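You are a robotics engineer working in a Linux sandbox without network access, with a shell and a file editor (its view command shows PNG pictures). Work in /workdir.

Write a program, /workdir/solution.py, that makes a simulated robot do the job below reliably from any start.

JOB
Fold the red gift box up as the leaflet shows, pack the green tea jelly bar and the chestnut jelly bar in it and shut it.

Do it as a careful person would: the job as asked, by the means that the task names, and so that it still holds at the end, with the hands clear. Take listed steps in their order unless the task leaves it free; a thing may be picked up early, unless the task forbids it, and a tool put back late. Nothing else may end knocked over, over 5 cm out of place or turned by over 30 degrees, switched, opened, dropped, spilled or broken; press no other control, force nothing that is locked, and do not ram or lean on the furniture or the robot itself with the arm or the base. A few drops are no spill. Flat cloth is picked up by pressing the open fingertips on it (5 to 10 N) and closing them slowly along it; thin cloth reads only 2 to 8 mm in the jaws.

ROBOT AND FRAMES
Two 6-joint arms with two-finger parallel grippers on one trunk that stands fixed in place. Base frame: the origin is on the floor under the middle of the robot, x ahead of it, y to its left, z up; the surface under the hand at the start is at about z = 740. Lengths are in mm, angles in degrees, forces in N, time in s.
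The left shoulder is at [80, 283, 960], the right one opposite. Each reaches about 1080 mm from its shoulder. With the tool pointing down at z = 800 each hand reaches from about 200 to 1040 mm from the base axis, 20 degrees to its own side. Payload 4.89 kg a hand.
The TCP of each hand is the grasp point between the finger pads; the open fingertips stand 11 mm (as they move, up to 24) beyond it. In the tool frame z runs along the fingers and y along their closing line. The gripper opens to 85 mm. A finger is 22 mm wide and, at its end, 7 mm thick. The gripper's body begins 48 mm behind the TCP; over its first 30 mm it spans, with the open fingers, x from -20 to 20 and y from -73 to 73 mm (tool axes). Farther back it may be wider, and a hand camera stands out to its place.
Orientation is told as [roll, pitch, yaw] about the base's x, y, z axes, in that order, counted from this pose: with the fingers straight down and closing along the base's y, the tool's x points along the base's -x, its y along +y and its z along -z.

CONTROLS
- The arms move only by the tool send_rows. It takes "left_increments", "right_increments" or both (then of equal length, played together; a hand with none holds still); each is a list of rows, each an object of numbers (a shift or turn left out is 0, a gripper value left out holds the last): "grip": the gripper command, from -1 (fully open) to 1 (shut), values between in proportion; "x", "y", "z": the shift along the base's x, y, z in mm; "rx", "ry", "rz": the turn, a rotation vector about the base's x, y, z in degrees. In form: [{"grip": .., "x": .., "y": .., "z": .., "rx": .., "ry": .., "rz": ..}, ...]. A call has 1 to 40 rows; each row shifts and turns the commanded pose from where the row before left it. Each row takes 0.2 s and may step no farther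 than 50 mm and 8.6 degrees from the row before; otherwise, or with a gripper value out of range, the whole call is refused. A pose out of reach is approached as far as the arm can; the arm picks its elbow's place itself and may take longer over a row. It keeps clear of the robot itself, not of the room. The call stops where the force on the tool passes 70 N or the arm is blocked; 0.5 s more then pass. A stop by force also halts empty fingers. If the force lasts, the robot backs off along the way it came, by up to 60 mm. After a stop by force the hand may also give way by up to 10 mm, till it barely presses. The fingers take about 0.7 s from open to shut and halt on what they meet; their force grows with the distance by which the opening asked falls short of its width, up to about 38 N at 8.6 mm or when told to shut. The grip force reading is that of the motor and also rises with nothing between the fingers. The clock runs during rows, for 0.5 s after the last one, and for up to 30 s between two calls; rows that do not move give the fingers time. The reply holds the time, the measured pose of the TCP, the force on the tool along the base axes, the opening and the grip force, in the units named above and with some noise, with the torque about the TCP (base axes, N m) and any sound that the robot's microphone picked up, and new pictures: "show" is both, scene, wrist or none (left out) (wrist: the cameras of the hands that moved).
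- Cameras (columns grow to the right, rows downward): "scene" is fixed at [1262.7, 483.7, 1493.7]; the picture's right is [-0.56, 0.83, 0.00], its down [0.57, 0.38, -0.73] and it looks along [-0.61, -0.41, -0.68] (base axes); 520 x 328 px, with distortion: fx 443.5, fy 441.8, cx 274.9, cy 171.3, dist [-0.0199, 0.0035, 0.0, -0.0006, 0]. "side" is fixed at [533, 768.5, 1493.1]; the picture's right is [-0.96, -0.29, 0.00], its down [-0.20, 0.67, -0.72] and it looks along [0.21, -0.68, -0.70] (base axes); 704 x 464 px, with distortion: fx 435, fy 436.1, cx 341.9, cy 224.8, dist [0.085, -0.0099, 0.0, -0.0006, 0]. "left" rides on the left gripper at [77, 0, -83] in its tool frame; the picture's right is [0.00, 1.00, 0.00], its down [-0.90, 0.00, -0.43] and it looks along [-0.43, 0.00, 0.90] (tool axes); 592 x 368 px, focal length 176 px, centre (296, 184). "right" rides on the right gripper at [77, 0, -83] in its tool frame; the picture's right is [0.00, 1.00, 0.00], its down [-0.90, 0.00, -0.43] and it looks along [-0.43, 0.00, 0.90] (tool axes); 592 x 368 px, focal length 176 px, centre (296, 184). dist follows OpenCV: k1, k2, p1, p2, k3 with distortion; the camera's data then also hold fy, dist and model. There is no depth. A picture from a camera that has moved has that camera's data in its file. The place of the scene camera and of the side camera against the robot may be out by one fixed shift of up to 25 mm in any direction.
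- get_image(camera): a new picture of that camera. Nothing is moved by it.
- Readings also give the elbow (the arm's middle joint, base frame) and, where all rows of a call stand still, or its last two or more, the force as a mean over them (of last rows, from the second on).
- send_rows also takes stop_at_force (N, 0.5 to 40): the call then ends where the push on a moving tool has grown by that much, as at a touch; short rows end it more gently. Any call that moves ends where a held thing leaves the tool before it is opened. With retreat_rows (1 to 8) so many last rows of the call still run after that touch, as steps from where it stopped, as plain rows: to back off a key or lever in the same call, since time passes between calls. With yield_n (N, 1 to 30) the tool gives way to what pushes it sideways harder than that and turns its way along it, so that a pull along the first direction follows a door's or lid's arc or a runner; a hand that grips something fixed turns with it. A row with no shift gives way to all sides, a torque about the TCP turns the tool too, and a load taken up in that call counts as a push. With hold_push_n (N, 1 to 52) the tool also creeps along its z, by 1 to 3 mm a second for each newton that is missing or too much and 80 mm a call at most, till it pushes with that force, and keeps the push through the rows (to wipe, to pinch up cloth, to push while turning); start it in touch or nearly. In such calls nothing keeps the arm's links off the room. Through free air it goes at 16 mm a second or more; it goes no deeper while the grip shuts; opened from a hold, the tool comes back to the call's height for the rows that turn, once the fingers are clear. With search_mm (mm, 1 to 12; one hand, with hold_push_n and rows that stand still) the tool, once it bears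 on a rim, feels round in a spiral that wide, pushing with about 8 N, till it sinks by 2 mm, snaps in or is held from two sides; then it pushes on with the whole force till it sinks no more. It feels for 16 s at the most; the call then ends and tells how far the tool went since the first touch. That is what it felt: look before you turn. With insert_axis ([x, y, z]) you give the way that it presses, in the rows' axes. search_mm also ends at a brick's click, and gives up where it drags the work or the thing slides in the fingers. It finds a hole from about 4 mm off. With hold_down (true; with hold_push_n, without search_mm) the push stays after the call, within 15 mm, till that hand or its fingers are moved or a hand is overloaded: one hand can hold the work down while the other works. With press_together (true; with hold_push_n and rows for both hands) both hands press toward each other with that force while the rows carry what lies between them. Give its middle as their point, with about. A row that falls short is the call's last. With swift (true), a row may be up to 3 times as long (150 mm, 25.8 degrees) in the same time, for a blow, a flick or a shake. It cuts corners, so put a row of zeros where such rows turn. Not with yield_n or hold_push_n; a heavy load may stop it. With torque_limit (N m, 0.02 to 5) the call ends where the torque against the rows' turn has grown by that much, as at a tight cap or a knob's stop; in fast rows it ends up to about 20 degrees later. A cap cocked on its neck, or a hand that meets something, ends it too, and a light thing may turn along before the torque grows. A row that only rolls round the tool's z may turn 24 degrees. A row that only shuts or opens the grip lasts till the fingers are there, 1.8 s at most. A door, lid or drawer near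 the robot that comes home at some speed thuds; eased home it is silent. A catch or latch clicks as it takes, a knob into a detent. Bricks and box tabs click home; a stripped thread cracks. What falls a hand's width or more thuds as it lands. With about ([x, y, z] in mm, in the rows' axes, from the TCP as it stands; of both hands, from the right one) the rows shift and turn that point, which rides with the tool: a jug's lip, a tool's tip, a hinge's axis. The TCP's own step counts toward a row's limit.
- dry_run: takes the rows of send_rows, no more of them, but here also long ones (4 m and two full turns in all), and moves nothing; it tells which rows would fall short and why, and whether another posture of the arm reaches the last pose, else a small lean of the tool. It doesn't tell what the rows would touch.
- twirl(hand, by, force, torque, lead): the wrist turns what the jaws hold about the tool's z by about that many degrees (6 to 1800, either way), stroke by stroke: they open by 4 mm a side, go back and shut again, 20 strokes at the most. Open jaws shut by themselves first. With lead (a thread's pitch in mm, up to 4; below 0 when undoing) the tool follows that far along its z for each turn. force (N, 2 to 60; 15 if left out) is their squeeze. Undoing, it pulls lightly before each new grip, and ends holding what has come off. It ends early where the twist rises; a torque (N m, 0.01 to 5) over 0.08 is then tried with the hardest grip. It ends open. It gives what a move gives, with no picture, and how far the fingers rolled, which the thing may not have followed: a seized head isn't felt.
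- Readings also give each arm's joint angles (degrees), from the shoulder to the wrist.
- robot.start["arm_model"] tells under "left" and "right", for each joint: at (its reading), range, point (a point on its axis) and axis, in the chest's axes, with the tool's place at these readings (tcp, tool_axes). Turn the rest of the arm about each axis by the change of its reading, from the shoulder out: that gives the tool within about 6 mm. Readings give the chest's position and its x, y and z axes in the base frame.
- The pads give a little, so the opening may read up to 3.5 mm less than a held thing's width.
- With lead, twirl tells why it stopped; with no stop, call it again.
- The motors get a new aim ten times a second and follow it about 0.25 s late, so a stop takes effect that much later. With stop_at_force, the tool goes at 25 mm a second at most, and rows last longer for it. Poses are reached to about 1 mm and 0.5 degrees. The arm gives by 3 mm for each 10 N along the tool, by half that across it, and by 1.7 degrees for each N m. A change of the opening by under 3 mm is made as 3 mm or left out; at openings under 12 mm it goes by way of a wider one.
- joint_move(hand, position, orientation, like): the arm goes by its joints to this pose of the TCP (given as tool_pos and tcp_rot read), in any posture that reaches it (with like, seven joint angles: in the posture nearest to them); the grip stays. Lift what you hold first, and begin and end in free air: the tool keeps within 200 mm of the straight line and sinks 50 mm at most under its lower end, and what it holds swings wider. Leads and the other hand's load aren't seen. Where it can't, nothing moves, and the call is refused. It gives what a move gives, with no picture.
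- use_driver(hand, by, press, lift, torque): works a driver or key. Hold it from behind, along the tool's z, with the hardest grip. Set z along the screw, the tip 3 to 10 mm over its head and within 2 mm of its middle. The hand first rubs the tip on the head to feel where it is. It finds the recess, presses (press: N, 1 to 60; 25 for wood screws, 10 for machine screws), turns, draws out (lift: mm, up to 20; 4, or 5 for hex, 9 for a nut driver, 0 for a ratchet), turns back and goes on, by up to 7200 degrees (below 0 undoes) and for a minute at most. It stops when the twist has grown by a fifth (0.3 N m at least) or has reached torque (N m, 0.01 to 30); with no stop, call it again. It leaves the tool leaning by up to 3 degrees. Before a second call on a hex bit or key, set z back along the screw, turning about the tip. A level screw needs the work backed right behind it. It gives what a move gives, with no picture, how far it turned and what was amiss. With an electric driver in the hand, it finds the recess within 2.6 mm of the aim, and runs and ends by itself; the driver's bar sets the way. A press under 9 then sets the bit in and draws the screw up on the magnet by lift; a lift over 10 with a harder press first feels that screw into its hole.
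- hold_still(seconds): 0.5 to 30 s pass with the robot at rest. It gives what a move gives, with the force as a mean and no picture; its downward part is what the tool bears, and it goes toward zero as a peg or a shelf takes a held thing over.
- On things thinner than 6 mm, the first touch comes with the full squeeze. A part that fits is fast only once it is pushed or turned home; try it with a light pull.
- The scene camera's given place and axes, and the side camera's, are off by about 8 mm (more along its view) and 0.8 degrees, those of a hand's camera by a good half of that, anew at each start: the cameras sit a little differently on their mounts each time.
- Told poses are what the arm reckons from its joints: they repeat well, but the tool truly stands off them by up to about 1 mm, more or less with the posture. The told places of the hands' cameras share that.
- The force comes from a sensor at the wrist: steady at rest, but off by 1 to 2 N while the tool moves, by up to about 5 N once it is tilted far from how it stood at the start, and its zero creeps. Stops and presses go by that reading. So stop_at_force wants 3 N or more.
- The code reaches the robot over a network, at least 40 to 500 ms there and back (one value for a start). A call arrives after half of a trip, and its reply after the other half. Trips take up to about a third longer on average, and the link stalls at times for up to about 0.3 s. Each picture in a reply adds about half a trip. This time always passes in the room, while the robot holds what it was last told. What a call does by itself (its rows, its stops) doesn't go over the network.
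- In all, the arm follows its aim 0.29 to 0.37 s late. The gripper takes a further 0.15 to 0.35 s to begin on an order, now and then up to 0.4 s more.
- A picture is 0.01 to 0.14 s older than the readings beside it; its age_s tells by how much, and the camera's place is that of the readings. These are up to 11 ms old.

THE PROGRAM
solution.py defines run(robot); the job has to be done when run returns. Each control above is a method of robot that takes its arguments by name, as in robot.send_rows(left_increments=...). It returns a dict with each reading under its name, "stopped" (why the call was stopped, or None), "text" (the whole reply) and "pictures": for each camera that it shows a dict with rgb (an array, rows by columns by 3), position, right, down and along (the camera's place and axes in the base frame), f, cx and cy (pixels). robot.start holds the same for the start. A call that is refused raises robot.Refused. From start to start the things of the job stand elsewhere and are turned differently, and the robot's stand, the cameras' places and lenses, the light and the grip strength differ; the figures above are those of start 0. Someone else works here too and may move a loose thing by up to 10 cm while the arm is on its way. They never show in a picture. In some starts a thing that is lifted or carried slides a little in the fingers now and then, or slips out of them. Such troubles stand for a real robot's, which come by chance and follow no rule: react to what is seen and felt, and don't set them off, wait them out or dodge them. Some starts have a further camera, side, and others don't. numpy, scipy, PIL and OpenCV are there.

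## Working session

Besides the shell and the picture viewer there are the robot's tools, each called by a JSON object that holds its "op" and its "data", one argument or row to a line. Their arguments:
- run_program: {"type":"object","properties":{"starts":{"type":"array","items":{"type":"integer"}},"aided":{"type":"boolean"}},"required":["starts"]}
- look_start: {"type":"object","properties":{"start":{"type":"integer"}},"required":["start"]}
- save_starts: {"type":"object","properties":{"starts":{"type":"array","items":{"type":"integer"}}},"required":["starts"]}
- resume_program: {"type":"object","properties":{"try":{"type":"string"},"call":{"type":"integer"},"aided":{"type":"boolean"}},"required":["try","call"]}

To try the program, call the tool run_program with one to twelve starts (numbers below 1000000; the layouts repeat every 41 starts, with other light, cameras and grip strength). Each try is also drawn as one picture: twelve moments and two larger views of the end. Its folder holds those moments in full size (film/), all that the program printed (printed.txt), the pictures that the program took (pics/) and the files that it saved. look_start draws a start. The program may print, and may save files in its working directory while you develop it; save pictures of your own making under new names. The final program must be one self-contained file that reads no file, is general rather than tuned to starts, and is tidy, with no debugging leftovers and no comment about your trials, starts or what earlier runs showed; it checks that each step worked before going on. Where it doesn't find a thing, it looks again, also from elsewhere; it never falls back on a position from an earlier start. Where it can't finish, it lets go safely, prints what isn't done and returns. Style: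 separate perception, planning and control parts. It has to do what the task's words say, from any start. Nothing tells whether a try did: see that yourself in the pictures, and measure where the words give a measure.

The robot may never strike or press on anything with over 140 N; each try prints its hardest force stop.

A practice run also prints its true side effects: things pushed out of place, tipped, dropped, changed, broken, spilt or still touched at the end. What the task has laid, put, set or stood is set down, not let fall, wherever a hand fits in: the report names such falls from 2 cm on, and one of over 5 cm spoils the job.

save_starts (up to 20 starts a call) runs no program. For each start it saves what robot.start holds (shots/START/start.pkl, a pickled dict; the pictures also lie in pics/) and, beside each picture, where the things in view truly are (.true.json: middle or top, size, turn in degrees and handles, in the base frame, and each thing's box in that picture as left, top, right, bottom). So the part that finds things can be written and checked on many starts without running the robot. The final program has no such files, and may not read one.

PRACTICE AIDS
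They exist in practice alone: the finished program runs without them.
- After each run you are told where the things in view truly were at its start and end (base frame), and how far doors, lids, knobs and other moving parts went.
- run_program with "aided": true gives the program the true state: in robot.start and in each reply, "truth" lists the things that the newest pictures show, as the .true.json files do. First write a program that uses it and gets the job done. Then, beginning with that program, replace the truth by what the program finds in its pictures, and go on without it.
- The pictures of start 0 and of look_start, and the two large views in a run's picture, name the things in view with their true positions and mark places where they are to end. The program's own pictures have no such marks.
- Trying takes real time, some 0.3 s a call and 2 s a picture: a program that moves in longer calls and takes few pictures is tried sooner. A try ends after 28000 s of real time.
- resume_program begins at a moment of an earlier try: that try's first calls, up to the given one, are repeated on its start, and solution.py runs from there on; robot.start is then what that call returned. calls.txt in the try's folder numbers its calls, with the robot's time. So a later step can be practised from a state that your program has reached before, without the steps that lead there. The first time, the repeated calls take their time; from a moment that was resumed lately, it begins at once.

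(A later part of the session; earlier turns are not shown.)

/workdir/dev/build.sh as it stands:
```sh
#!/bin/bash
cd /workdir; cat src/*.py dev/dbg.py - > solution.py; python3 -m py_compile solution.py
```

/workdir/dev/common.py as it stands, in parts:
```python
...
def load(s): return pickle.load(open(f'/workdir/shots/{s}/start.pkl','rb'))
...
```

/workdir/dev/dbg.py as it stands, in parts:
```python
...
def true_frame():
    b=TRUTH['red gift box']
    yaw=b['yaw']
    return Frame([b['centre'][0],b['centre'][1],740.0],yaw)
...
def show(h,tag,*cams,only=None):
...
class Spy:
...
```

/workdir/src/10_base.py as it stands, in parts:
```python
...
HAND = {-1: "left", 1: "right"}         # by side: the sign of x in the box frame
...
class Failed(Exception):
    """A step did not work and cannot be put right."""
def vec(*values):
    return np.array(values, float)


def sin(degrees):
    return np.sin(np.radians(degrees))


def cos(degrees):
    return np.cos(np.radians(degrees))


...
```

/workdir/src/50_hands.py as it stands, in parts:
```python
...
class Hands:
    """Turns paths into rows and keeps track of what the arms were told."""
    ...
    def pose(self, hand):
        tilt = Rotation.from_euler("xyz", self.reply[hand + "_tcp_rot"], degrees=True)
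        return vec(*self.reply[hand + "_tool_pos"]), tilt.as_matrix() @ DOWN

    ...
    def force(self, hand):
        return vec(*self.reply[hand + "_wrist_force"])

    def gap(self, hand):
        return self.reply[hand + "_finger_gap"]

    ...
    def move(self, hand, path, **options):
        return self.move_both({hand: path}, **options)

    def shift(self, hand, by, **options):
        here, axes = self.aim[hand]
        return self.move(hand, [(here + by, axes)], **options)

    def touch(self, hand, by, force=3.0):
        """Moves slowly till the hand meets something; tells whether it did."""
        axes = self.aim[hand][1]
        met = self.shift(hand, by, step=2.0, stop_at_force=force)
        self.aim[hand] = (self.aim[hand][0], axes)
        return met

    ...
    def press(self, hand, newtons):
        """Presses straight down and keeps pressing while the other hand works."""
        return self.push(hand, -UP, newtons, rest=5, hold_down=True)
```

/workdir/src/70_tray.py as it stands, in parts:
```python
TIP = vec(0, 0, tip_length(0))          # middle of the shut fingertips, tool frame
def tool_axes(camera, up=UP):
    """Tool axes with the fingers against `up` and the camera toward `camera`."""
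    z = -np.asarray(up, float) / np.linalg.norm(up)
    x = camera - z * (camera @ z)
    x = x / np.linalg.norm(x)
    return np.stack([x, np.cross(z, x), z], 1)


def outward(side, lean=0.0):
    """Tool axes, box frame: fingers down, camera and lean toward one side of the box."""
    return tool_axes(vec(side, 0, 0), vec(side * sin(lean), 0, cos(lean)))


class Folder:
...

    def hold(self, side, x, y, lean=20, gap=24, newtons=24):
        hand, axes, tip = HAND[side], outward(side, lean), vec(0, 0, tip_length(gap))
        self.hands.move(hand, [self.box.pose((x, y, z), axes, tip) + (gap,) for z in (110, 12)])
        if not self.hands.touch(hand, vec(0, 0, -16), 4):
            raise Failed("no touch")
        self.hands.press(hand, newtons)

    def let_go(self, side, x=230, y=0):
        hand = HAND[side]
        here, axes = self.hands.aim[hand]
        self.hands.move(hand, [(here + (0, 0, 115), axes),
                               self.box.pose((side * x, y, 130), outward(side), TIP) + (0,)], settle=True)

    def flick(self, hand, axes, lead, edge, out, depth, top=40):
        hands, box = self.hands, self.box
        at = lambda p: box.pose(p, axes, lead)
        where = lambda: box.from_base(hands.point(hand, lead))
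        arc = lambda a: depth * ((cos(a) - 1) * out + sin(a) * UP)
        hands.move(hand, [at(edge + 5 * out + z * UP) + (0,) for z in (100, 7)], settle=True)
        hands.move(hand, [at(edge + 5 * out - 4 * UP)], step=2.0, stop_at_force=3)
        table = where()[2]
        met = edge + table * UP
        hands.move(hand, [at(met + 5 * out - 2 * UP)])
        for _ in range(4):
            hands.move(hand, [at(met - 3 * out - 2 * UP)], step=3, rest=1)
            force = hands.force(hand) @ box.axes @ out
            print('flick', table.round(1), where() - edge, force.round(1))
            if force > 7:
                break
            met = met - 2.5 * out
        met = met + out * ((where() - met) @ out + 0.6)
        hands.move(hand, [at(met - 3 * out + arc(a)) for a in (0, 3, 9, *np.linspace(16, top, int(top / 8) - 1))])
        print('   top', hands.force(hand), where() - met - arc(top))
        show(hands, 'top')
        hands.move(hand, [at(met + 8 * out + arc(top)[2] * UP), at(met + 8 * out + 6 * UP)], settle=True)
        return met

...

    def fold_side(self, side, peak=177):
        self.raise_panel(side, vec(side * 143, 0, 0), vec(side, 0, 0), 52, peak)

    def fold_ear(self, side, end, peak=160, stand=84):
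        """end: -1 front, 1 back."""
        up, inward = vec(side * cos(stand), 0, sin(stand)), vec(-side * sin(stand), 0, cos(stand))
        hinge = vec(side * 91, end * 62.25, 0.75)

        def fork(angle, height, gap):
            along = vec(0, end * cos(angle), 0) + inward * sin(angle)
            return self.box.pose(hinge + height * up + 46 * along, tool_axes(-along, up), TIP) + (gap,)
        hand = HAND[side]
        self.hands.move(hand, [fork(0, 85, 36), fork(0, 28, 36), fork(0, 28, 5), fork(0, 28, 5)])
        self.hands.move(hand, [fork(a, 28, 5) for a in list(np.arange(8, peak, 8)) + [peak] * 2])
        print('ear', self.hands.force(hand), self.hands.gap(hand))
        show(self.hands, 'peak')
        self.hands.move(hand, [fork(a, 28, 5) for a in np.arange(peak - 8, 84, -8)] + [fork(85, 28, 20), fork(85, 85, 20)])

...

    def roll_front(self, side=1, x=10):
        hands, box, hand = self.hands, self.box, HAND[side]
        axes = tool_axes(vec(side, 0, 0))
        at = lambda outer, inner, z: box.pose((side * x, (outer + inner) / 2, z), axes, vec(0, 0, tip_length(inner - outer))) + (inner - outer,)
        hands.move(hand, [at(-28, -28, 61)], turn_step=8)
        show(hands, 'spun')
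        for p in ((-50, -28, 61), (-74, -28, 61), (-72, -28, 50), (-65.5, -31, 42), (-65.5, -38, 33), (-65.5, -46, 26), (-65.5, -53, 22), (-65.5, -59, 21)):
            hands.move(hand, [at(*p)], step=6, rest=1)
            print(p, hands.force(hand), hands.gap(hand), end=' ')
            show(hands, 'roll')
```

{"op": "run_program", "data": {
  "starts": [8],
  "aided": true
}}

```text
start 8: the program ran to its end; ended at 151 s after 88 calls; force stops 0; side effects: gift box is still touched; picture: runs/027_start8/film.png
truly, at the start (base frame, mm): red gift box middle [569.0, -59.0, 741.0], turned -92.0 degrees; green tea jelly bar middle [668.0, 280.0, 751.0], turned -47.0 degrees; red gift box inside top [570.0, -59.0, 742.0], turned -92.0 degrees; chestnut jelly bar middle [671.0, -312.0, 751.0], turned 141.0 degrees; red gift box right back ear middle [655.0, -179.0, 741.0], turned to 0.0 degrees (shut 90.0, open 0.0); red gift box right side middle [565.0, -176.0, 741.0], turned to -0.0 degrees (shut 90.0, open 0.0); red gift box left side middle [572.0, 58.0, 741.0], turned to -0.0 degrees (shut 90.0, open 0.0); red gift box left back ear middle [662.0, 55.0, 741.0], turned to 0.0 degrees (shut 90.0, open 0.0); red gift box right lid wing middle [746.0, -172.0, 741.0], turned to 0.0 degrees (shut 90.0, open 0.0); red gift box left front ear middle [481.0, 60.0, 741.0], turned to -0.0 degrees (shut 90.0, open 0.0); red gift box right front ear middle [474.0, -173.0, 741.0], turned to -0.0 degrees (shut 90.0, open 0.0); red gift box left lid wing middle [753.0, 42.0, 741.0], turned to 0.0 degrees (shut 90.0, open 0.0); red gift box back wall middle [659.0, -62.0, 741.0], turned to -0.0 degrees (shut 90.0, open 0.0); red gift box lid middle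 [746.0, -65.0, 741.0], turned to 0.0 degrees (shut 90.0, open 0.0); red gift box front wall middle [478.0, -57.0, 741.0], turned to -0.0 degrees (shut 90.0, open 0.0); red gift box wall top middle [450.0, -56.0, 741.0], turned to -0.0 degrees (shut 90.0, open 0.0)
truly, at the end (base frame, mm): red gift box middle [572.0, -60.0, 741.0], turned -92.0 degrees; green tea jelly bar middle [668.0, 280.0, 751.0], turned -47.0 degrees; red gift box inside top [573.0, -60.0, 742.0], turned -92.0 degrees; chestnut jelly bar middle [671.0, -312.0, 751.0], turned 141.0 degrees; red gift box front wall middle [486.0, -57.0, 755.0], turned to 33.5 degrees (shut 90.0, open 0.0); red gift box wall top middle [462.0, -57.0, 771.0], turned to 3.1 degrees (shut 90.0, open 0.0); red gift box left side middle [575.0, 33.0, 767.0], turned to 84.9 degrees (shut 90.0, open 0.0); red gift box inner wall middle [458.0, -56.0, 798.0], turned to 49.0 degrees (shut 90.0, open 0.0); red gift box back wall middle [663.0, -62.0, 741.0], turned to 0.2 degrees (shut 90.0, open 0.0); red gift box left back ear middle [659.0, 49.0, 765.0], turned to -39.9 degrees (shut 90.0, open 0.0); red gift box right front ear middle [483.0, -168.0, 765.0], turned to -37.4 degrees (shut 90.0, open 0.0); red gift box right side middle [569.0, -153.0, 767.0], turned to 84.7 degrees (shut 90.0, open 0.0); red gift box left front ear middle [490.0, 54.0, 765.0], turned to -37.1 degrees (shut 90.0, open 0.0); red gift box lid middle [750.0, -65.0, 741.0], turned to -0.1 degrees (shut 90.0, open 0.0); red gift box right back ear middle [652.0, -173.0, 765.0], turned to -40.2 degrees (shut 90.0, open 0.0); red gift box left lid wing middle [756.0, 42.0, 741.0], turned to 0.1 degrees (shut 90.0, open 0.0)
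truly, parts that move: red gift box right back ear turns from 90 (shut) to 0 (open) degrees: 0 at the start, -82 to 0.2 on the way, -40.2 at the end; red gift box right side turns from 90 (shut) to 0 (open) degrees: -0 at the start, -0 to 165.6 on the way, 84.7 at the end; red gift box left side turns from 90 (shut) to 0 (open) degrees: -0 at the start, -0 to 165.5 on the way, 84.9 at the end; red gift box left back ear turns from 90 (shut) to 0 (open) degrees: 0 at the start, -82 to 0.1 on the way, -39.9 at the end; red gift box right lid wing turns from 90 (shut) to 0 (open) degrees: 0 at the start, 0 to 0.2 on the way, 0.2 at the end; red gift box left front ear turns from 90 (shut) to 0 (open) degrees: -0 at the start, -76.4 to -0 on the way, -37.1 at the end; red gift box right front ear turns from 90 (shut) to 0 (open) degrees: -0 at the start, -76.6 to -0 on the way, -37.4 at the end; red gift box left lid wing turns from 90 (shut) to 0 (open) degrees: 0 at the start, 0 to 0.1 on the way, 0.1 at the end
0.5]
top LF=-37 LB=-40 LS=85 RS=42 [570.0, -60.0, 741.0] -92.0 
peak [ -6.8 -10.7  22.4]
peak LF=-37 RF=-77 LB=-40 RB=-82 LS=85 RS=166 [570.0, -60.0, 741.0] -92.0 
rest LF=-37 RF=-37 LB=-40 RB=-40 LS=85 RS=86 [570.0, -60.0, 741.0] -92.0 
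ear [-0.2  5.9  1.4] 4.8
peak LF=-37 RF=-37 LB=-40 RB=-41 LS=85 RS=83 [571.0, -60.0, 741.0] -92.0 
ear LF=-37 LB=-40 RB=-41 LS=85 RS=85 [571.0, -60.0, 741.0] -92.0 
ear [1.7 5.8 2. ] 4.4
peak LF=-37 RF=-38 LB=-40 RB=-41 LS=85 RS=83 [571.0, -60.0, 741.0] -92.0 
ear LF=-37 RF=-37 LB=-40 RB=-41 LS=85 RS=85 [571.0, -60.0, 741.0] -92.0 
flick -0.2 [-0.3  0.1 -0.2] 11.7
   top [-3.5 -1.6  3.1] [-0.2  3.   0.8]
top LF=-37 RF=-37 LB=-40 RB=-40 LS=85 RS=85 WT=16 IW=55 [572.0, -60.0, 741.0] -92.0 
up LF=-37 RF=-37 LB=-40 RB=-40 LS=85 RS=85 FW=34 WT=14 IW=51 [572.0, -60.0, 741.0] -92.0 
62 110 33 [-1.5  0.7  0.6] up LF=-37 RF=-37 LB=-40 RB=-40 LS=85 RS=85 FW=45 WT=16 IW=61 [572.0, -60.0, 741.0] -92.0 
76 135 35 [-1.   0.7  0.9] up LF=-37 RF=-37 LB=-40 RB=-40 LS=85 RS=85 FW=62 WT=15 IW=65 [572.0, -60.0, 741.0] -92.0 
86 155 38 [-0.9  0.   1.2] up LF=-37 RF=-37 LB=-40 RB=-40 LS=85 RS=85 FW=66 WT=15 IW=76 [572.0, -60.0, 741.0] -92.0 
90 174 43 [-0.7  0.   1. ] up LF=-37 RF=-37 LB=-40 RB=-40 LS=85 RS=85 FW=66 WT=14 IW=91 [572.0, -60.0, 741.0] -92.0 
spun LF=-37 RF=-37 LB=-40 RB=-40 LS=85 RS=85 FW=34 WT=3 IW=49 [572.0, -60.0, 741.0] -92.0 
(-50, -28, 61) [0.1 0.  0.3] 22.1 roll LF=-37 RF=-37 LB=-40 RB=-40 LS=85 RS=85 FW=34 WT=3 IW=49 [572.0, -60.0, 741.0] -92.0 
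(-74, -28, 61) [ 0.4 -0.1 -0.2] 46.0 roll LF=-37 RF=-37 LB=-40 RB=-40 LS=85 RS=85 FW=34 WT=3 IW=49 [572.0, -60.0, 741.0] -92.0 
(-72, -28, 50) [ 0.  -0.3  0.2] 46.0 roll LF=-37 RF=-37 LB=-40 RB=-40 LS=85 RS=85 FW=34 WT=3 IW=49 [572.0, -60.0, 741.0] -92.0 
(-65.5, -31, 42) [-0.1 -0.2  0.3] 34.9 roll LF=-37 RF=-37 LB=-40 RB=-40 LS=85 RS=85 FW=34 WT=3 IW=49 [572.0, -60.0, 741.0] -92.0 
(-65.5, -38, 33) [-0.1  0.2  0.4] 27.9 roll LF=-37 RF=-37 LB=-40 RB=-40 LS=85 RS=85 FW=34 WT=3 IW=49 [572.0, -60.0, 741.0] -92.0 
(-65.5, -46, 26) [ 0.2 -0.2 -0.2] 19.9 roll LF=-37 RF=-37 LB=-40 RB=-40 LS=85 RS=85 FW=34 WT=3 IW=49 [572.0, -60.0, 741.0] -92.0 
(-65.5, -53, 22) [ 0.2 -0.4  0.5] 12.8 roll LF=-37 RF=-37 LB=-40 RB=-40 LS=85 RS=85 FW=34 WT=3 IW=49 [572.0, -60.0, 741.0] -92.0 
(-65.5, -59, 21) [ 0.4 -0.3  0.3] 5.7 roll LF=-37 RF=-37 LB=-40 RB=-40 LS=85 RS=85 FW=34 WT=3 IW=49 [572.0, -60.0, 741.0] -92.0 
end LF=-37 RF=-37 LB=-40 RB=-40 LS=85 RS=85 FW=34 WT=3 IW=49 [572.0, -60.0, 741.0] -92.0
```

```bash
cd /workdir && grep -E "^(peak|side|ear)" runs/013_start8/printed.txt; head -12 runs/027_start8/printed.txt; head -16 runs/027_start8/calls.txt
```

```text
side LF=-6 LB=-6 LS=73 [569.0, -60.0, 741.0] -92.0 
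ear [ 0.3 -0.5  0.2] 6.1
peak LF=-6 LB=146 LS=74 [569.0, -60.0, 741.0] -92.0 
earb LB=76 LS=73 [569.0, -60.0, 741.0] -92.0 
ear [-1.  -0.2  0.3] 6.1
peak LF=145 LB=76 LS=75 [569.0, -60.0, 741.0] -92.0 
earf LF=76 LB=76 LS=73 [569.0, -60.0, 741.0] -92.0 
side LF=76 RF=-6 LB=76 RB=-6 LS=73 RS=74 [570.0, -60.0, 741.0] -92.0 
ear [0.3 0.1 0.3] 6.1
peak LF=76 RF=-6 LB=76 RB=146 LS=73 RS=74 [570.0, -60.0, 741.0] -92.0 
earb LF=76 LB=76 RB=76 LS=73 RS=72 [570.0, -60.0, 741.0] -92.0 
ear [-0.5 -0.1  0.2] 3.1
peak LF=76 RF=148 LB=76 RB=76 LS=73 RS=78 [569.0, -60.0, 741.0] -93.0 
earf LF=76 RF=78 LB=76 RB=76 LS=73 RS=74 [569.0, -60.0, 741.0] -93.0 
flick -0.1 [0.4 1.3 0.1] 8.2
   top [-1.4  6.6  2.6] [0.9 1.3 0.6]
top LS=41 [569.0, -60.0, 741.0] -92.0 
peak [-3.2 11.8 20.2]
peak LF=-76 LB=-82 LS=166 [569.0, -60.0, 741.0] -92.0 
rest LF=-37 LB=-40 LS=86 [569.0, -60.0, 741.0] -92.0 
ear [-1.  -5.6  2.1] 4.8
peak LF=-37 LB=-40 LS=84 [570.0, -60.0, 741.0] -92.0 
ear LB=-40 LS=85 [570.0, -60.0, 741.0] -92.0 
ear [-0.5 -5.3  0.9] 3.1
peak LF=-37 LB=-40 LS=83 [570.0, -60.0, 741.0] -92.0 
ear LF=-37 LB=-40 LS=85 [570.0, -60.0, 741.0] -92.0 
1 3.7 s send_rows
2 5.6 s send_rows
3 8.6 s send_rows
4 12.6 s send_rows
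5 14.5 s send_rows
6 15.5 s send_rows
7 17.1 s send_rows
8 19.3 s send_rows
9 19.4 s get_image
10 21.1 s send_rows
11 25.5 s send_rows
12 25.6 s get_image
13 28.4 s send_rows
14 28.5 s get_image
15 33.4 s send_rows
16 38.4 s send_rows
```

```bash
cd /workdir && python3 - <<'E'
s=open('src/70_tray.py').read()
i=s.index('    def fold_ear'); j=s.index('    def roll_front')
s=s[:i]+'''    def fold_ear(self, side, end, peak=125, stand=76):
        """end: -1 front, 1 back."""
        up, inward = vec(side * cos(stand), 0, sin(stand)), vec(-side * sin(stand), 0, cos(stand))
        hinge, away = vec(side * 91, end * 62.25, 0.75), vec(0, end, 0)

        def fork(angle, height, gap):
            along = away * cos(angle) + inward * sin(angle)
            return self.box.pose(hinge + height * up + 42 * along, tool_axes(-along, up), TIP) + (gap,)

        def jaws(beyond, height, gap):
            middle = hinge + height * up + beyond * away + max(0, gap / 2 - 3) * inward
            return self.box.pose(middle, tool_axes(away, up), TIP) + (gap,)
        hand = HAND[side]
        self.hands.move(hand, [fork(-8, 85, 40), fork(-8, 28, 40), fork(-8, 28, 5), fork(-8, 28, 5)]
                        + [fork(a, 28, 5) for a in [*np.arange(0, peak, 8), peak]])
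        self.hands.move(hand, [fork(a, 28, 5) for a in np.arange(peak, 70, -8)] + [fork(70, 28, 20), fork(70, 80, 20)]
                        + [jaws(47, 80, 39)])
        show(self.hands, 'forked')
        self.hands.move(hand, [jaws(47, 26, 39), jaws(20, 26, 39), jaws(0, 26, 39), jaws(-9, 26, 32), jaws(-18, 26, 25),
                               jaws(-26, 26, 14), jaws(-30, 26, 4)], rest=3)
        print('ear', self.hands.force(hand), self.hands.gap(hand))
        show(self.hands, 'peak')
        self.hands.move(hand, [jaws(-30, 26, 14), jaws(-18, 26, 25), jaws(0, 26, 39), jaws(18, 26, 39), jaws(18, 85, 39)])

    def front_point(self, wall, inner, r):
        """A point r down the inner wall, for angles of the front wall and the inner wall to the table."""
        ray = lambda a: vec(0, -cos(a), sin(a))
        return vec(0, -64.5, 0.75) + 52 * ray(wall) + 5 * ray(wall + 15) + r * ray(inner)

    def raise_front(self, side=1, x=10):
        hands, box, hand = self.hands, self.box, HAND[side]
        front, lead = vec(0, -1, 0), TIP - (11, 0, 0)
        axes = tool_axes(front)
        self.flick(hand, axes, lead, vec(side * x, -172, 0), front, 53, 50)
        at = lambda y, z: box.pose((side * x, y, z), axes, lead)
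        hands.move(hand, [at(-170, 7), at(-158, 16), at(-145, 25), at(-133, 31), at(-122, 35)])
        show(hands, 'up')
        for w in (12, 27, 45, 60, 75, 90):
            hands.move(hand, [at(*self.front_point(w, w + 84, 34)[1:])], step=12)
            print(w, hands.force(hand), end=' ')
            show(hands, 'up')
        hands.move(hand, [at(-24, 61.5)], step=12)
        show(hands, 'up')

'''+s[j:]
s=s.replace("def fold_side(self, side, peak=177)","def fold_side(self, side, peak=156)")
s=s.replace("at(-28, -28, 61)], turn_step=8)","at(-31, -31, 61)], turn_step=8)").replace("(-50, -28, 61), (-74, -28, 61), (-72, -28, 50)","(-50, -30, 61), (-74, -29, 61), (-72, -29, 50)")
open('src/70_tray.py','w').write(s)
E
dev/build.sh <<'E'
def run(robot):
    h=Hands(Spy(robot)); box=true_frame(); f=Folder(h,box)
    f.hold(1,38,18); f.fold_side(-1)
    for e in (1,-1): f.fold_ear(-1,e); show(h,'ear')
    f.let_go(1); show(h,'free'); f.box=true_frame()
    f.hold(-1,-38,18); f.fold_side(1)
    for e in (1,-1): f.fold_ear(1,e); show(h,'ear')
    f.box=true_frame()
    f.raise_front(); f.roll_front(); show(h,'end','side','right')
E
```

```text
(no output)
```

{"op": "run_program", "data": {
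  "starts": [8],
  "aided": true
}}

```text
start 8: the program crashed; ended at 116 s after 54 calls; force stops 0; side effects: gift box is still touched; picture: runs/028_start8/film.png
truly, at the start (base frame, mm): red gift box middle [569.0, -59.0, 741.0], turned -92.0 degrees; green tea jelly bar middle [668.0, 280.0, 751.0], turned -47.0 degrees; red gift box inside top [570.0, -59.0, 742.0], turned -92.0 degrees; chestnut jelly bar middle [671.0, -312.0, 751.0], turned 141.0 degrees; red gift box right back ear middle [655.0, -179.0, 741.0], turned to 0.0 degrees (shut 90.0, open 0.0); red gift box right side middle [565.0, -176.0, 741.0], turned to -0.0 degrees (shut 90.0, open 0.0); red gift box left side middle [572.0, 58.0, 741.0], turned to -0.0 degrees (shut 90.0, open 0.0); red gift box left back ear middle [662.0, 55.0, 741.0], turned to 0.0 degrees (shut 90.0, open 0.0); red gift box right lid wing middle [746.0, -172.0, 741.0], turned to 0.0 degrees (shut 90.0, open 0.0); red gift box left front ear middle [481.0, 60.0, 741.0], turned to -0.0 degrees (shut 90.0, open 0.0); red gift box right front ear middle [474.0, -173.0, 741.0], turned to -0.0 degrees (shut 90.0, open 0.0); red gift box left lid wing middle [753.0, 42.0, 741.0], turned to 0.0 degrees (shut 90.0, open 0.0); red gift box back wall middle [659.0, -62.0, 741.0], turned to -0.0 degrees (shut 90.0, open 0.0); red gift box lid middle [746.0, -65.0, 741.0], turned to 0.0 degrees (shut 90.0, open 0.0); red gift box front wall middle [478.0, -57.0, 741.0], turned to -0.0 degrees (shut 90.0, open 0.0); red gift box wall top middle [450.0, -56.0, 741.0], turned to -0.0 degrees (shut 90.0, open 0.0)
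truly, at the end (base frame, mm): red gift box middle [566.0, -62.0, 741.0], turned -93.0 degrees; green tea jelly bar middle [668.0, 280.0, 751.0], turned -47.0 degrees; red gift box inside top [567.0, -62.0, 742.0], turned -93.0 degrees; chestnut jelly bar middle [671.0, -312.0, 751.0], turned 141.0 degrees; red gift box left side middle [571.0, 34.0, 767.0], turned to 78.8 degrees (shut 90.0, open 0.0); red gift box left back ear middle [637.0, 4.0, 771.0], turned to 79.2 degrees (shut 90.0, open 0.0); red gift box left front ear middle [510.0, 8.0, 772.0], turned to 94.8 degrees (shut 90.0, open 0.0); red gift box right side middle [561.0, -159.0, 766.0], turned to 77.1 degrees (shut 90.0, open 0.0); red gift box right back ear middle [623.0, -135.0, 772.0], turned to 93.5 degrees (shut 90.0, open 0.0); red gift box back wall middle [657.0, -66.0, 741.0], turned to 0.2 degrees (shut 90.0, open 0.0); red gift box front wall middle [475.0, -57.0, 741.0], turned to 0.0 degrees (shut 90.0, open 0.0); red gift box right front ear middle [470.0, -161.0, 765.0], turned to -14.4 degrees (shut 90.0, open 0.0); red gift box wall top middle [447.0, -56.0, 741.0], turned to -0.0 degrees (shut 90.0, open 0.0); red gift box lid middle [743.0, -71.0, 741.0], turned to -0.1 degrees (shut 90.0, open 0.0); red gift box inner wall middle [419.0, -55.0, 741.0], turned to -0.0 degrees (shut 90.0, open 0.0); red gift box left lid wing middle [752.0, 36.0, 741.0], turned to 0.0 degrees (shut 90.0, open 0.0)
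truly, parts that move: red gift box right back ear turns from 90 (shut) to 0 (open) degrees: 0 at the start, -31.6 to 172 on the way, 93.5 at the end; red gift box right side turns from 90 (shut) to 0 (open) degrees: -0 at the start, -0 to 152.1 on the way, 77.1 at the end; red gift box left side turns from 90 (shut) to 0 (open) degrees: -0 at the start, -0 to 152 on the way, 78.8 at the end; red gift box left back ear turns from 90 (shut) to 0 (open) degrees: 0 at the start, -30.7 to 172 on the way, 79.2 at the end; red gift box right lid wing turns from 90 (shut) to 0 (open) degrees: 0 at the start, 0 to 0.1 on the way, 0.1 at the end; red gift box left front ear turns from 90 (shut) to 0 (open) degrees: -0 at the start, -30.8 to 172 on the way, 94.8 at the end; red gift box right front ear turns from 90 (shut) to 0 (open) degrees: -0 at the start, -31.7 to -0 on the way, -14.4 at the end; red gift box left lid wing turns from 90 (shut) to 0 (open) degrees: 0 at the start, 0 to 0 on the way, 0 at the end
.0, -60.0, 741.0] -92.0 
rest LF=-14 LB=-14 LS=78 [569.0, -60.0, 741.0] -92.0 
forked LB=63 LS=77 [570.0, -60.0, 741.0] -92.0 
ear [ 7.1 -1.1  1.7] 7.1
peak LF=-14 LB=172 LS=76 [565.0, -60.0, 741.0] -89.0 
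ear LB=94 LS=77 [565.0, -60.0, 741.0] -89.0 
  ! 23 stopped in row 7 (left hand): the held thing left the tool; the commanded pose is now the measured one
forked LF=68 LB=94 LS=79 [570.0, -60.0, 741.0] -91.0 
ear [-7.8 -0.2  3.2] 6.7
peak LF=172 LB=94 LS=75 [575.0, -59.0, 741.0] -94.0 
ear LF=95 LB=94 LS=79 [569.0, -62.0, 741.0] -90.0 
  ! 30 stopped in row 3 (right hand): the held thing left the tool; the commanded pose is now the measured one
free LF=95 LB=94 LS=79 [569.0, -62.0, 741.0] -90.0 
flick -0.2 [-0.4  1.1 -0.4] 8.2
   top [-1.  -5.9  2.4] [-1.4  1.1  1. ]
top LF=95 LB=79 LS=79 RS=42 [570.0, -62.0, 741.0] -90.0 
peak [-1.1 -8.9  6.9]
peak LF=95 RF=-32 LB=79 RB=-32 LS=79 RS=152 [570.0, -62.0, 741.0] -90.0 
rest LF=95 RF=-15 LB=79 RB=-15 LS=79 RS=78 [570.0, -62.0, 741.0] -90.0 
forked LF=95 LB=79 RB=63 LS=79 RS=77 [570.0, -62.0, 741.0] -90.0 
ear [8.5 1.6 2.3] 7.1
peak LF=95 RF=-15 LB=79 RB=172 LS=79 RS=76 [566.0, -62.0, 741.0] -93.0 
ear LF=95 LB=79 RB=94 LS=79 RS=77 [566.0, -62.0, 741.0] -93.0 
Traceback (most recent call last):
  File "solution.py", line 371, in run
    for e in (1,-1): f.fold_ear(1,e); show(h,'ear')
                     ~~~~~~~~~~^^^^^
  File "solution.py", line 278, in fold_ear
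    self.hands.move(hand, [fork(-8, 85, 40), fork(-8, 28, 40), fork(-8, 28, 5), fork(-8, 28, 5)]
    ~~~~~~~~~~~~~~~^^^^^^^^^^^^^^^^^^^^^^^^^^^^^^^^^^^^^^^^^^^^^^^^^^^^^^^^^^^^^^^^^^^^^^^^^^^^^
  File "solution.py", line 165, in move
    return self.move_both({hand: path}, **options)
           ~~~~~~~~~~~~~~^^^^^^^^^^^^^^^^^^^^^^^^^
  File "solution.py", line 145, in move_both
    self._follow(hand, options.get("hold_push_n"), options.get("insert_axis"))
    ~~~~~~~~~~~~^^^^^^^^^^^^^^^^^^^^^^^^^^^^^^^^^^^^^^^^^^^^^^^^^^^^^^^^^^^^^^
  File "solution.py", line 162, in _follow
    raise Failed("the %s hand cannot get there" % hand)
<run_path>.Failed: the right hand cannot get there
```

```bash
cd /workdir && tail -6 runs/028_start8/log.txt | cut -c1-420; cat > dev/arm.py <<'E'
import numpy as np, pickle
from scipy.spatial.transform import Rotation as R
from scipy.optimize import least_squares
def fk(m,q,chest=(0,0,960)):
    p=np.array(m['tcp'],float); A=np.array(m['tool_axes'],float).T
    for i in range(6,-1,-1):
        ax=np.array(m['axis'][i]); 
        if not ax.any(): continue
        r=R.from_rotvec(ax/np.linalg.norm(ax)*np.radians(q[i]-m['at'][i])).as_matrix(); c=np.array(m['point'][i])
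        p=c+r@(p-c); A=r@A
    return p+chest,A
def ik(m,p,A,q0):
    def f(q):
        pp,AA=fk(m,q); return np.r_[pp-p,200*R.from_matrix(AA@A.T).as_rotvec(),q[2]]
    return least_squares(f,np.array(q0,float)).x
E
cd dev; python3 - <<'E'
from arm import *
np.set_printoptions(suppress=True,precision=0)
s=pickle.load(open('../shots/8/start.pkl','rb'))
D=np.diag([-1.,1,-1])
for hand,sg in (('left',1),('right',-1)):
    m=s['arm_model'][hand]
    for p in ((470,sg*150,790),(670,sg*150,790),(470,sg*80,790),(850,0,780)):
        q=m['at']
        q=ik(m,np.array(p,float),D,q); print(hand,p,q, ik(m,np.array(p,float),R.from_euler('z',sg*20,degrees=True).as_matrix()@D,q)[6])
E
```

```text
49 get_image {'camera': 'side'}
50 t=111.2 (l F[-6.1, -0.4, 25.1]) r[11] [604.2, -165.2, 791.1] F[8.5, 1.6, 2.3] g7.1 
51 get_image {'camera': 'side'}
52 t=113.3 (l F[-5.9, -0.5, 24.6]) r[6] [649.3, -162.8, 850.1] F[-0.3, -0.2, -0.5] g39.3 
53 get_image {'camera': 'side'}
54 t=115.7 (l F[-5.9, -1.7, 22.6]) r[26] [588.9, -168.3, 847.9] F[-0.1, -0.3, -0.1] g39.3 
left (470, 150, 790) [ 18.  21.   0. 125. 146.  90.  18.] 37.527230253838255
left (670, 150, 790) [ 12.  38.   0.  94. 132.  90.  12.] 32.28943172531199
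left (470, 80, 790) [ 25.  25.   0. 118. 143.  90.  25.] 45.09783296492814
left (850, 0, 780) [ 19.  71.   0.  31. 102.  90.  19.] 39.38595603856016
right (470, -150, 790) [ 18.  21.  -0. 125. 146.  90.  18.] 37.529613103725765
right (670, -150, 790) [ 12.  38.  -0.  94. 132.  90.  12.] 32.29019903849549
right (470, -80, 790) [ 25.  25.  -0. 118. 143.  90.  25.] 45.10065851051045
right (850, 0, 780) [ 19.  71.  -0.  31. 102.  90.  19.] 39.38653174323665
```

```bash
cd /workdir && python3 - <<'E'
s=open('src/70_tray.py').read()
i=s.index('    def hold'); j=s.index('    def flick')
s=s[:i]+'''    def hold(self, side, x, y, lean, newtons=24):
        """lean: which way the hand leans, as the level part of a unit vector."""
        hand, axes = HAND[side], tool_axes(vec(side, 0, 0), vec(*lean, 1))
        self.hands.move(hand, [self.box.pose((x, y, z), axes, TIP) + (0,) for z in (110, 14)])
        if not self.hands.touch(hand, vec(0, 0, -18), 4):
            raise Failed("no touch")
        self.hands.press(hand, newtons)

    def let_go(self, side, x=230, y=0):
        hand = HAND[side]
        here, axes = self.hands.aim[hand]
        self.hands.move(hand, [(here + (0, 0, 115), axes),
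                               self.box.pose((side * x, y, 130), outward(side), TIP) + (0,)], settle=True)

'''+s[j:]
s=s.replace("tool_axes(-along, up), TIP) + (gap,)\n\n        def jaws","tool_axes(-along if angle > 0 else -away, up), TIP) + (gap,)\n\n        def jaws")
s=s.replace("""jaws(-9, 26, 32), jaws(-18, 26, 25),
                               jaws(-26, 26, 14), jaws(-30, 26, 4)], rest=3)""","""jaws(-12, 26, 32), jaws(-24, 26, 26),
                               jaws(-28, 26, 22), jaws(-28, 26, 14), jaws(-28, 26, 8)], rest=3)""")
s=s.replace("[jaws(-30, 26, 14), jaws(-18, 26, 25), jaws(0, 26, 39)","[jaws(-28, 26, 16), jaws(-28, 26, 24), jaws(-28, 26, 32), jaws(-20, 26, 39), jaws(0, 26, 39)")
s=s.replace("def raise_front(self, side=1, x=10)","def raise_front(self, side=1, x=0)").replace("def roll_front(self, side=1, x=10)","def roll_front(self, side=1, x=0)")
open('src/70_tray.py','w').write(s)
E
dev/build.sh <<'E'
def run(robot):
    h=Hands(Spy(robot)); box=true_frame(); f=Folder(h,box)
    f.hold(1,30,0,(.36,0)); f.fold_side(-1)
    for e in (1,-1): f.fold_ear(-1,e); show(h,'ear')
    f.let_go(1); show(h,'free'); f.box=true_frame()
    f.hold(-1,-30,0,(-.36,0)); f.fold_side(1)
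    for e in (1,-1): f.fold_ear(1,e); show(h,'ear')
    h.move('right',[f.box.pose((60,-170,110),outward(1),TIP)+(0,)])
    h.shift('left',vec(0,0,90),settle=True); show(h,'free'); f.box=true_frame()
    f.hold(-1,0,45,(0,.3)); show(h,'held')
    f.raise_front(); f.roll_front(); show(h,'end','side','right')
E
```

```text
(no output)
```

{"op": "run_program", "data": {
  "starts": [8],
  "aided": true
}}

```text
start 8: the program crashed; ended at 181 s after 102 calls; force stops 0; side effects: gift box is still touched; gift box inner is still touched; picture: runs/029_start8/film.png
truly, at the start (base frame, mm): red gift box middle [569.0, -59.0, 741.0], turned -92.0 degrees; green tea jelly bar middle [668.0, 280.0, 751.0], turned -47.0 degrees; red gift box inside top [570.0, -59.0, 742.0], turned -92.0 degrees; chestnut jelly bar middle [671.0, -312.0, 751.0], turned 141.0 degrees; red gift box right back ear middle [655.0, -179.0, 741.0], turned to 0.0 degrees (shut 90.0, open 0.0); red gift box right side middle [565.0, -176.0, 741.0], turned to -0.0 degrees (shut 90.0, open 0.0); red gift box left side middle [572.0, 58.0, 741.0], turned to -0.0 degrees (shut 90.0, open 0.0); red gift box left back ear middle [662.0, 55.0, 741.0], turned to 0.0 degrees (shut 90.0, open 0.0); red gift box right lid wing middle [746.0, -172.0, 741.0], turned to 0.0 degrees (shut 90.0, open 0.0); red gift box left front ear middle [481.0, 60.0, 741.0], turned to -0.0 degrees (shut 90.0, open 0.0); red gift box right front ear middle [474.0, -173.0, 741.0], turned to -0.0 degrees (shut 90.0, open 0.0); red gift box left lid wing middle [753.0, 42.0, 741.0], turned to 0.0 degrees (shut 90.0, open 0.0); red gift box back wall middle [659.0, -62.0, 741.0], turned to -0.0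 degrees (shut 90.0, open 0.0); red gift box lid middle [746.0, -65.0, 741.0], turned to 0.0 degrees (shut 90.0, open 0.0); red gift box front wall middle [478.0, -57.0, 741.0], turned to -0.0 degrees (shut 90.0, open 0.0); red gift box wall top middle [450.0, -56.0, 741.0], turned to -0.0 degrees (shut 90.0, open 0.0)
truly, at the end (base frame, mm): red gift box middle [580.0, -60.0, 741.0], turned -89.0 degrees; green tea jelly bar middle [668.0, 280.0, 751.0], turned -47.0 degrees; red gift box inside top [581.0, -60.0, 742.0], turned -89.0 degrees; chestnut jelly bar middle [671.0, -312.0, 751.0], turned 141.0 degrees; red gift box inner wall middle [530.0, -61.0, 792.0], turned to 20.7 degrees (shut 90.0, open 0.0); red gift box wall top middle [502.0, -61.0, 791.0], turned to 86.5 degrees (shut 90.0, open 0.0); red gift box back wall middle [670.0, -59.0, 741.0], turned to 0.2 degrees (shut 90.0, open 0.0); red gift box front wall middle [507.0, -61.0, 766.0], turned to 72.6 degrees (shut 90.0, open 0.0); red gift box left back ear middle [639.0, 3.0, 766.0], turned to 93.6 degrees (shut 90.0, open 0.0); red gift box right back ear middle [640.0, -123.0, 766.0], turned to 96.3 degrees (shut 90.0, open 0.0); red gift box left front ear middle [520.0, 0.0, 766.0], turned to 96.0 degrees (shut 90.0, open 0.0); red gift box right front ear middle [519.0, -122.0, 766.0], turned to 90.8 degrees (shut 90.0, open 0.0); red gift box left side middle [578.0, 30.0, 767.0], turned to 91.2 degrees (shut 90.0, open 0.0); red gift box right side middle [581.0, -151.0, 767.0], turned to 90.6 degrees (shut 90.0, open 0.0); red gift box lid middle [757.0, -58.0, 741.0], turned to -0.2 degrees (shut 90.0, open 0.0); red gift box left lid wing middle [759.0, 49.0, 741.0], turned to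 0.0 degrees (shut 90.0, open 0.0)
truly, parts that move: red gift box right back ear turns from 90 (shut) to 0 (open) degrees: 0 at the start, -30.7 to 172 on the way, 96.3 at the end; red gift box right side turns from 90 (shut) to 0 (open) degrees: -0 at the start, -0 to 152 on the way, 90.6 at the end; red gift box left side turns from 90 (shut) to 0 (open) degrees: -0 at the start, -0 to 152.5 on the way, 91.2 at the end; red gift box left back ear turns from 90 (shut) to 0 (open) degrees: 0 at the start, -32.4 to 172 on the way, 93.6 at the end; red gift box right lid wing turns from 90 (shut) to 0 (open) degrees: 0 at the start, 0 to 0 on the way, 0 at the end; red gift box left front ear turns from 90 (shut) to 0 (open) degrees: -0 at the start, -32.5 to 172 on the way, 96 at the end; red gift box right front ear turns from 90 (shut) to 0 (open) degrees: -0 at the start, -30.7 to 171.2 on the way, 90.8 at the end; red gift box left lid wing turns from 90 (shut) to 0 (open) degrees: 0 at the start, 0 to 0 on the way, 0 at the end
W=62 [581.0, -60.0, 741.0] -89.0 
12 [-1.  -0.5 -0.6] up LF=93 RF=92 LB=94 RB=96 LS=74 RS=79 FW=16 WT=14 IW=57 [580.0, -60.0, 741.0] -89.0 
27 [-2.   0.2  0.2] up LF=93 RF=92 LB=94 RB=96 LS=74 RS=79 FW=30 WT=14 IW=57 [580.0, -60.0, 741.0] -89.0 
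45 [-1.9 -0.3  1.2] up LF=93 RF=92 LB=94 RB=96 LS=74 RS=79 FW=46 WT=15 IW=60 [580.0, -60.0, 741.0] -89.0 
60 [-1.5 -0.5  1.7] up LF=93 RF=92 LB=94 RB=96 LS=74 RS=79 FW=61 WT=15 IW=63 [580.0, -60.0, 741.0] -89.0 
75 [-1.  -1.   1.6] up LF=93 RF=92 LB=94 RB=96 LS=74 RS=79 FW=74 WT=15 IW=66 [580.0, -60.0, 741.0] -89.0 
90 [0.  0.  3.3] up LF=110 RF=100 LB=94 RB=96 LS=77 RS=80 FW=90 WT=15 IW=67 [580.0, -60.0, 741.0] -89.0 
up LF=111 RF=100 LB=94 RB=96 LS=77 RS=80 FW=90 WT=15 IW=67 [580.0, -60.0, 741.0] -89.0 
spun LF=111 RF=100 LB=94 RB=96 LS=77 RS=80 FW=90 WT=15 IW=67 [580.0, -60.0, 741.0] -89.0 
(-50, -30, 61) [1.  1.4 4.2] 19.9 roll LF=101 RF=92 LB=94 RB=96 LS=77 RS=80 FW=84 WT=14 IW=73 [580.0, -60.0, 741.0] -89.0 
(-74, -29, 61) [0.4 0.2 4.4] 45.6 roll LF=92 RF=91 LB=94 RB=96 LS=77 RS=79 FW=76 WT=14 IW=76 [580.0, -60.0, 741.0] -89.0 
(-72, -29, 50) [ 3.8 -1.9 22.3] 45.1 roll LF=97 RF=93 LB=94 RB=96 LS=78 RS=79 FW=79 WT=13 IW=78 [580.0, -60.0, 741.0] -89.0 
(-65.5, -31, 42) [-3.9 -0.4 26.9] 38.0 roll LF=100 RF=94 LB=94 RB=96 LS=91 RS=91 FW=74 WT=71 IW=40 [580.0, -60.0, 741.0] -89.0 
(-65.5, -38, 33) [-2.  -1.4 43.8] 32.8 roll LF=98 RF=93 LB=94 RB=96 LS=91 RS=91 FW=73 WT=84 IW=24 [580.0, -60.0, 741.0] -89.0 
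Traceback (most recent call last):
  File "solution.py", line 376, in run
    f.raise_front(); f.roll_front(); show(h,'end','side','right')
                     ~~~~~~~~~~~~^^
  File "solution.py", line 317, in roll_front
    hands.move(hand, [at(*p)], step=6, rest=1)
    ~~~~~~~~~~^^^^^^^^^^^^^^^^^^^^^^^^^^^^^^^^
  File "solution.py", line 165, in move
    return self.move_both({hand: path}, **options)
           ~~~~~~~~~~~~~~^^^^^^^^^^^^^^^^^^^^^^^^^
  File "solution.py", line 145, in move_both
    self._follow(hand, options.get("hold_push_n"), options.get("insert_axis"))
    ~~~~~~~~~~~~^^^^^^^^^^^^^^^^^^^^^^^^^^^^^^^^^^^^^^^^^^^^^^^^^^^^^^^^^^^^^^
  File "solution.py", line 162, in _follow
    raise Failed("the %s hand cannot get there" % hand)
<run_path>.Failed: the right hand cannot get there
```

```bash
cd /workdir && cat runs/029_start8/printed.txt | head -42 | cut -c1-170; tail -42 runs/029_start8/log.txt | grep -v get_image | cut -c1-150
```

```text
flick -0.1 [ 0.2 -0.1  0.1] 7.2
   top [1.1 6.3 2.9] [1.2 0.1 0.9]
top LS=42 [569.0, -59.0, 741.0] -92.0 
peak [-1.6  9.9  8. ]
peak LF=-32 LB=-32 LS=152 [569.0, -59.0, 741.0] -92.0 
rest LF=-15 LB=-15 LS=78 [569.0, -60.0, 741.0] -92.0 
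forked LF=-15 LB=63 LS=78 [569.0, -59.0, 741.0] -92.0 
ear [ 3.6 -4.1  0.7] 7.1
peak LF=-15 LB=172 LS=76 [569.0, -59.0, 741.0] -92.0 
ear LF=-15 LB=94 LS=77 [569.0, -59.0, 741.0] -92.0 
forked LF=63 LB=94 LS=76 [570.0, -59.0, 741.0] -92.0 
ear [-0.1 -1.1 -0.3] 8.0
peak LF=172 LB=94 LS=73 [570.0, -59.0, 741.0] -92.0 
ear LF=93 LB=94 LS=74 [570.0, -59.0, 741.0] -92.0 
free LF=93 LB=94 LS=74 [570.0, -59.0, 741.0] -92.0 
flick -0.0 [ 0.2  0.3 -0.2] 8.9
   top [ 0.5 -6.6  1.9] [-0.5  0.3  0.2]
top LF=93 LB=94 LS=74 RS=41 [570.0, -59.0, 741.0] -92.0 
peak [-3.7 -8.4  7.8]
peak LF=93 RF=-31 LB=94 RB=-31 LS=74 RS=152 [571.0, -59.0, 741.0] -92.0 
rest LF=93 RF=-14 LB=94 RB=-14 LS=74 RS=78 [571.0, -59.0, 741.0] -92.0 
forked LF=93 RF=-14 LB=94 RB=63 LS=74 RS=77 [571.0, -59.0, 741.0] -92.0 
  ! 48 stopped in row 12 (right hand): the held thing left the tool; the commanded pose is now the measured one
ear [1.1 1.9 2. ] 8.4
peak LF=93 RF=-14 LB=94 RB=172 LS=74 RS=76 [571.0, -60.0, 741.0] -92.0 
ear LF=93 RF=-14 LB=94 RB=97 LS=74 RS=76 [571.0, -60.0, 741.0] -92.0 
forked LF=93 RF=63 LB=94 RB=97 LS=74 RS=74 [571.0, -60.0, 741.0] -92.0 
ear [ 0.4 -0.5  0.1] 8.0
peak LF=93 RF=171 LB=94 RB=96 LS=74 RS=78 [575.0, -60.0, 741.0] -89.0 
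ear LF=93 RF=92 LB=94 RB=96 LS=74 RS=79 [575.0, -60.0, 741.0] -89.0 
free LF=93 RF=92 LB=94 RB=96 LS=74 RS=79 [575.0, -59.0, 741.0] -89.0 
held LF=93 RF=92 LB=94 RB=96 LS=74 RS=79 [575.0, -60.0, 741.0] -89.0 
flick -0.2 [ 0.2  0.9 -0.3] 8.1
   top [-3.8 -0.2  1.9] [ 0.4  2.7 -0.1]
top LF=93 RF=92 LB=94 RB=96 LS=74 RS=79 WT=16 IW=37 [577.0, -60.0, 741.0] -89.0 
up LF=93 RF=92 LB=94 RB=96 LS=74 RS=79 FW=5 WT=16 IW=62 [581.0, -60.0, 741.0] -89.0 
12 [-1.  -0.5 -0.6] up LF=93 RF=92 LB=94 RB=96 LS=74 RS=79 FW=16 WT=14 IW=57 [580.0, -60.0, 741.0] -89.0 
27 [-2.   0.2  0.2] up LF=93 RF=92 LB=94 RB=96 LS=74 RS=79 FW=30 WT=14 IW=57 [580.0, -60.0, 741.0] -89.0 
45 [-1.9 -0.3  1.2] up LF=93 RF=92 LB=94 RB=96 LS=74 RS=79 FW=46 WT=15 IW=60 [580.0, -60.0, 741.0] -89.0 
60 [-1.5 -0.5  1.7] up LF=93 RF=92 LB=94 RB=96 LS=74 RS=79 FW=61 WT=15 IW=63 [580.0, -60.0, 741.0] -89.0 
75 [-1.  -1.   1.6] up LF=93 RF=92 LB=94 RB=96 LS=74 RS=79 FW=74 WT=15 IW=66 [580.0, -60.0, 741.0] -89.0 
90 [0.  0.  3.3] up LF=110 RF=100 LB=94 RB=96 LS=77 RS=80 FW=90 WT=15 IW=67 [580.0, -60.0, 741.0] -89.0 
61 t=138.1 l[4] [572.1, -21.4, 846.6] F[-0.1, 0.2, -0.5] g0.0 (r F[0.1, 0.0, 0.1]) 
63 t=140.5 l[7] [627.3, -58.0, 777.0] F[-0.7, -0.4, -0.5] g0.0 (r F[0.2, -0.1, -0.1]) 
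64 t=142.9 l[9] [627.6, -58.2, 766.1] F[-0.2, -0.2, 1.6] g0.0 (r F[0.0, 0.0, 0.1]) stopped in row 9 (left hand): the force on the tool changed by as m
65 t=144.7 l[5] [627.9, -58.2, 764.6] F[-6.6, 3.1, 25.1] g0.0 (r F[0.2, -0.2, 0.2]) 
67 t=148.9 (l F[-5.8, 2.6, 24.7]) r[16] [387.4, -62.3, 770.0] F[-0.6, 0.2, 0.0] g0.0 
68 t=150.7 (l F[-5.2, 2.0, 25.0]) r[5] [386.8, -62.1, 763.8] F[-0.4, -0.2, 0.0] g0.0 stopped in row 5 (right hand): the force on the tool changed by a
69 t=151.7 (l F[-5.1, 2.1, 24.7]) r[1] [387.6, -62.3, 763.9] F[0.3, -1.1, 5.0] g0.0 
70 t=153.3 (l F[-4.1, 2.0, 24.1]) r[4] [393.0, -62.5, 763.8] F[-8.1, 0.1, 6.4] g0.0 
71 t=155.7 (l F[-1.8, 0.7, 23.3]) r[8] [413.9, -62.3, 804.3] F[-3.8, -0.2, 1.9] g0.0 
73 t=157.5 (l F[-1.7, 0.6, 23.5]) r[4] [384.9, -62.6, 769.5] F[0.0, -0.1, 0.5] g0.0 
74 t=159.3 (l F[6.0, 1.4, 23.1]) r[5] [441.9, -61.9, 799.5] F[-1.6, 0.4, 0.2] g0.0 
76 t=160.7 (l F[5.4, 1.2, 23.4]) r[2] [447.9, -61.8, 811.3] F[-1.0, -0.5, -0.6] g0.0 
78 t=162.1 (l F[5.0, 1.5, 23.4]) r[2] [461.4, -61.1, 824.0] F[-2.0, 0.2, 0.2] g0.0 
80 t=163.5 (l F[5.6, 1.8, 23.4]) r[2] [481.5, -61.0, 832.7] F[-1.9, -0.3, 1.2] g0.0 
82 t=164.9 (l F[5.7, 1.3, 23.6]) r[2] [499.7, -60.5, 835.3] F[-1.5, -0.5, 1.7] g0.0 
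84 t=166.2 (l F[5.3, 1.7, 23.4]) r[2] [517.0, -60.2, 832.7] F[-1.0, -1.0, 1.6] g0.0 
86 t=167.6 (l F[5.4, 1.0, 23.9]) r[2] [534.6, -59.9, 827.0] F[0.0, 0.0, 3.3] g0.0 
88 t=168.8 (l F[4.6, 1.1, 23.9]) r[1] [535.1, -59.9, 826.7] F[-0.3, 0.3, 1.8] g0.0 
90 t=170.2 (l F[5.0, 1.1, 24.0]) r[12] [534.9, -60.2, 826.6] F[0.0, -1.1, 2.0] g0.0 
92 t=171.8 (l F[4.6, 1.7, 23.9]) r[3] [527.0, -59.3, 827.1] F[1.0, 1.4, 4.2] g19.9 
94 t=173.4 (l F[4.7, 1.0, 23.5]) r[3] [515.3, -59.9, 824.8] F[0.4, 0.2, 4.4] g45.6 
96 t=175.0 (l F[4.9, 0.9, 23.4]) r[3] [519.2, -60.4, 822.5] F[3.8, -1.9, 22.3] g45.1 
98 t=176.6 (l F[4.8, 1.1, 23.1]) r[3] [518.7, -58.8, 817.7] F[-3.9, -0.4, 26.9] g38.0 
100 t=178.9 (l F[5.8, 1.2, 22.7]) r[3] [518.0, -58.3, 815.9] F[-2.0, -1.4, 43.8] g32.8 
102 t=180.5 (l F[5.6, 0.6, 22.5]) r[3] [517.4, -58.9, 816.1] F[4.9, -3.0, 58.4] g30.0 
```

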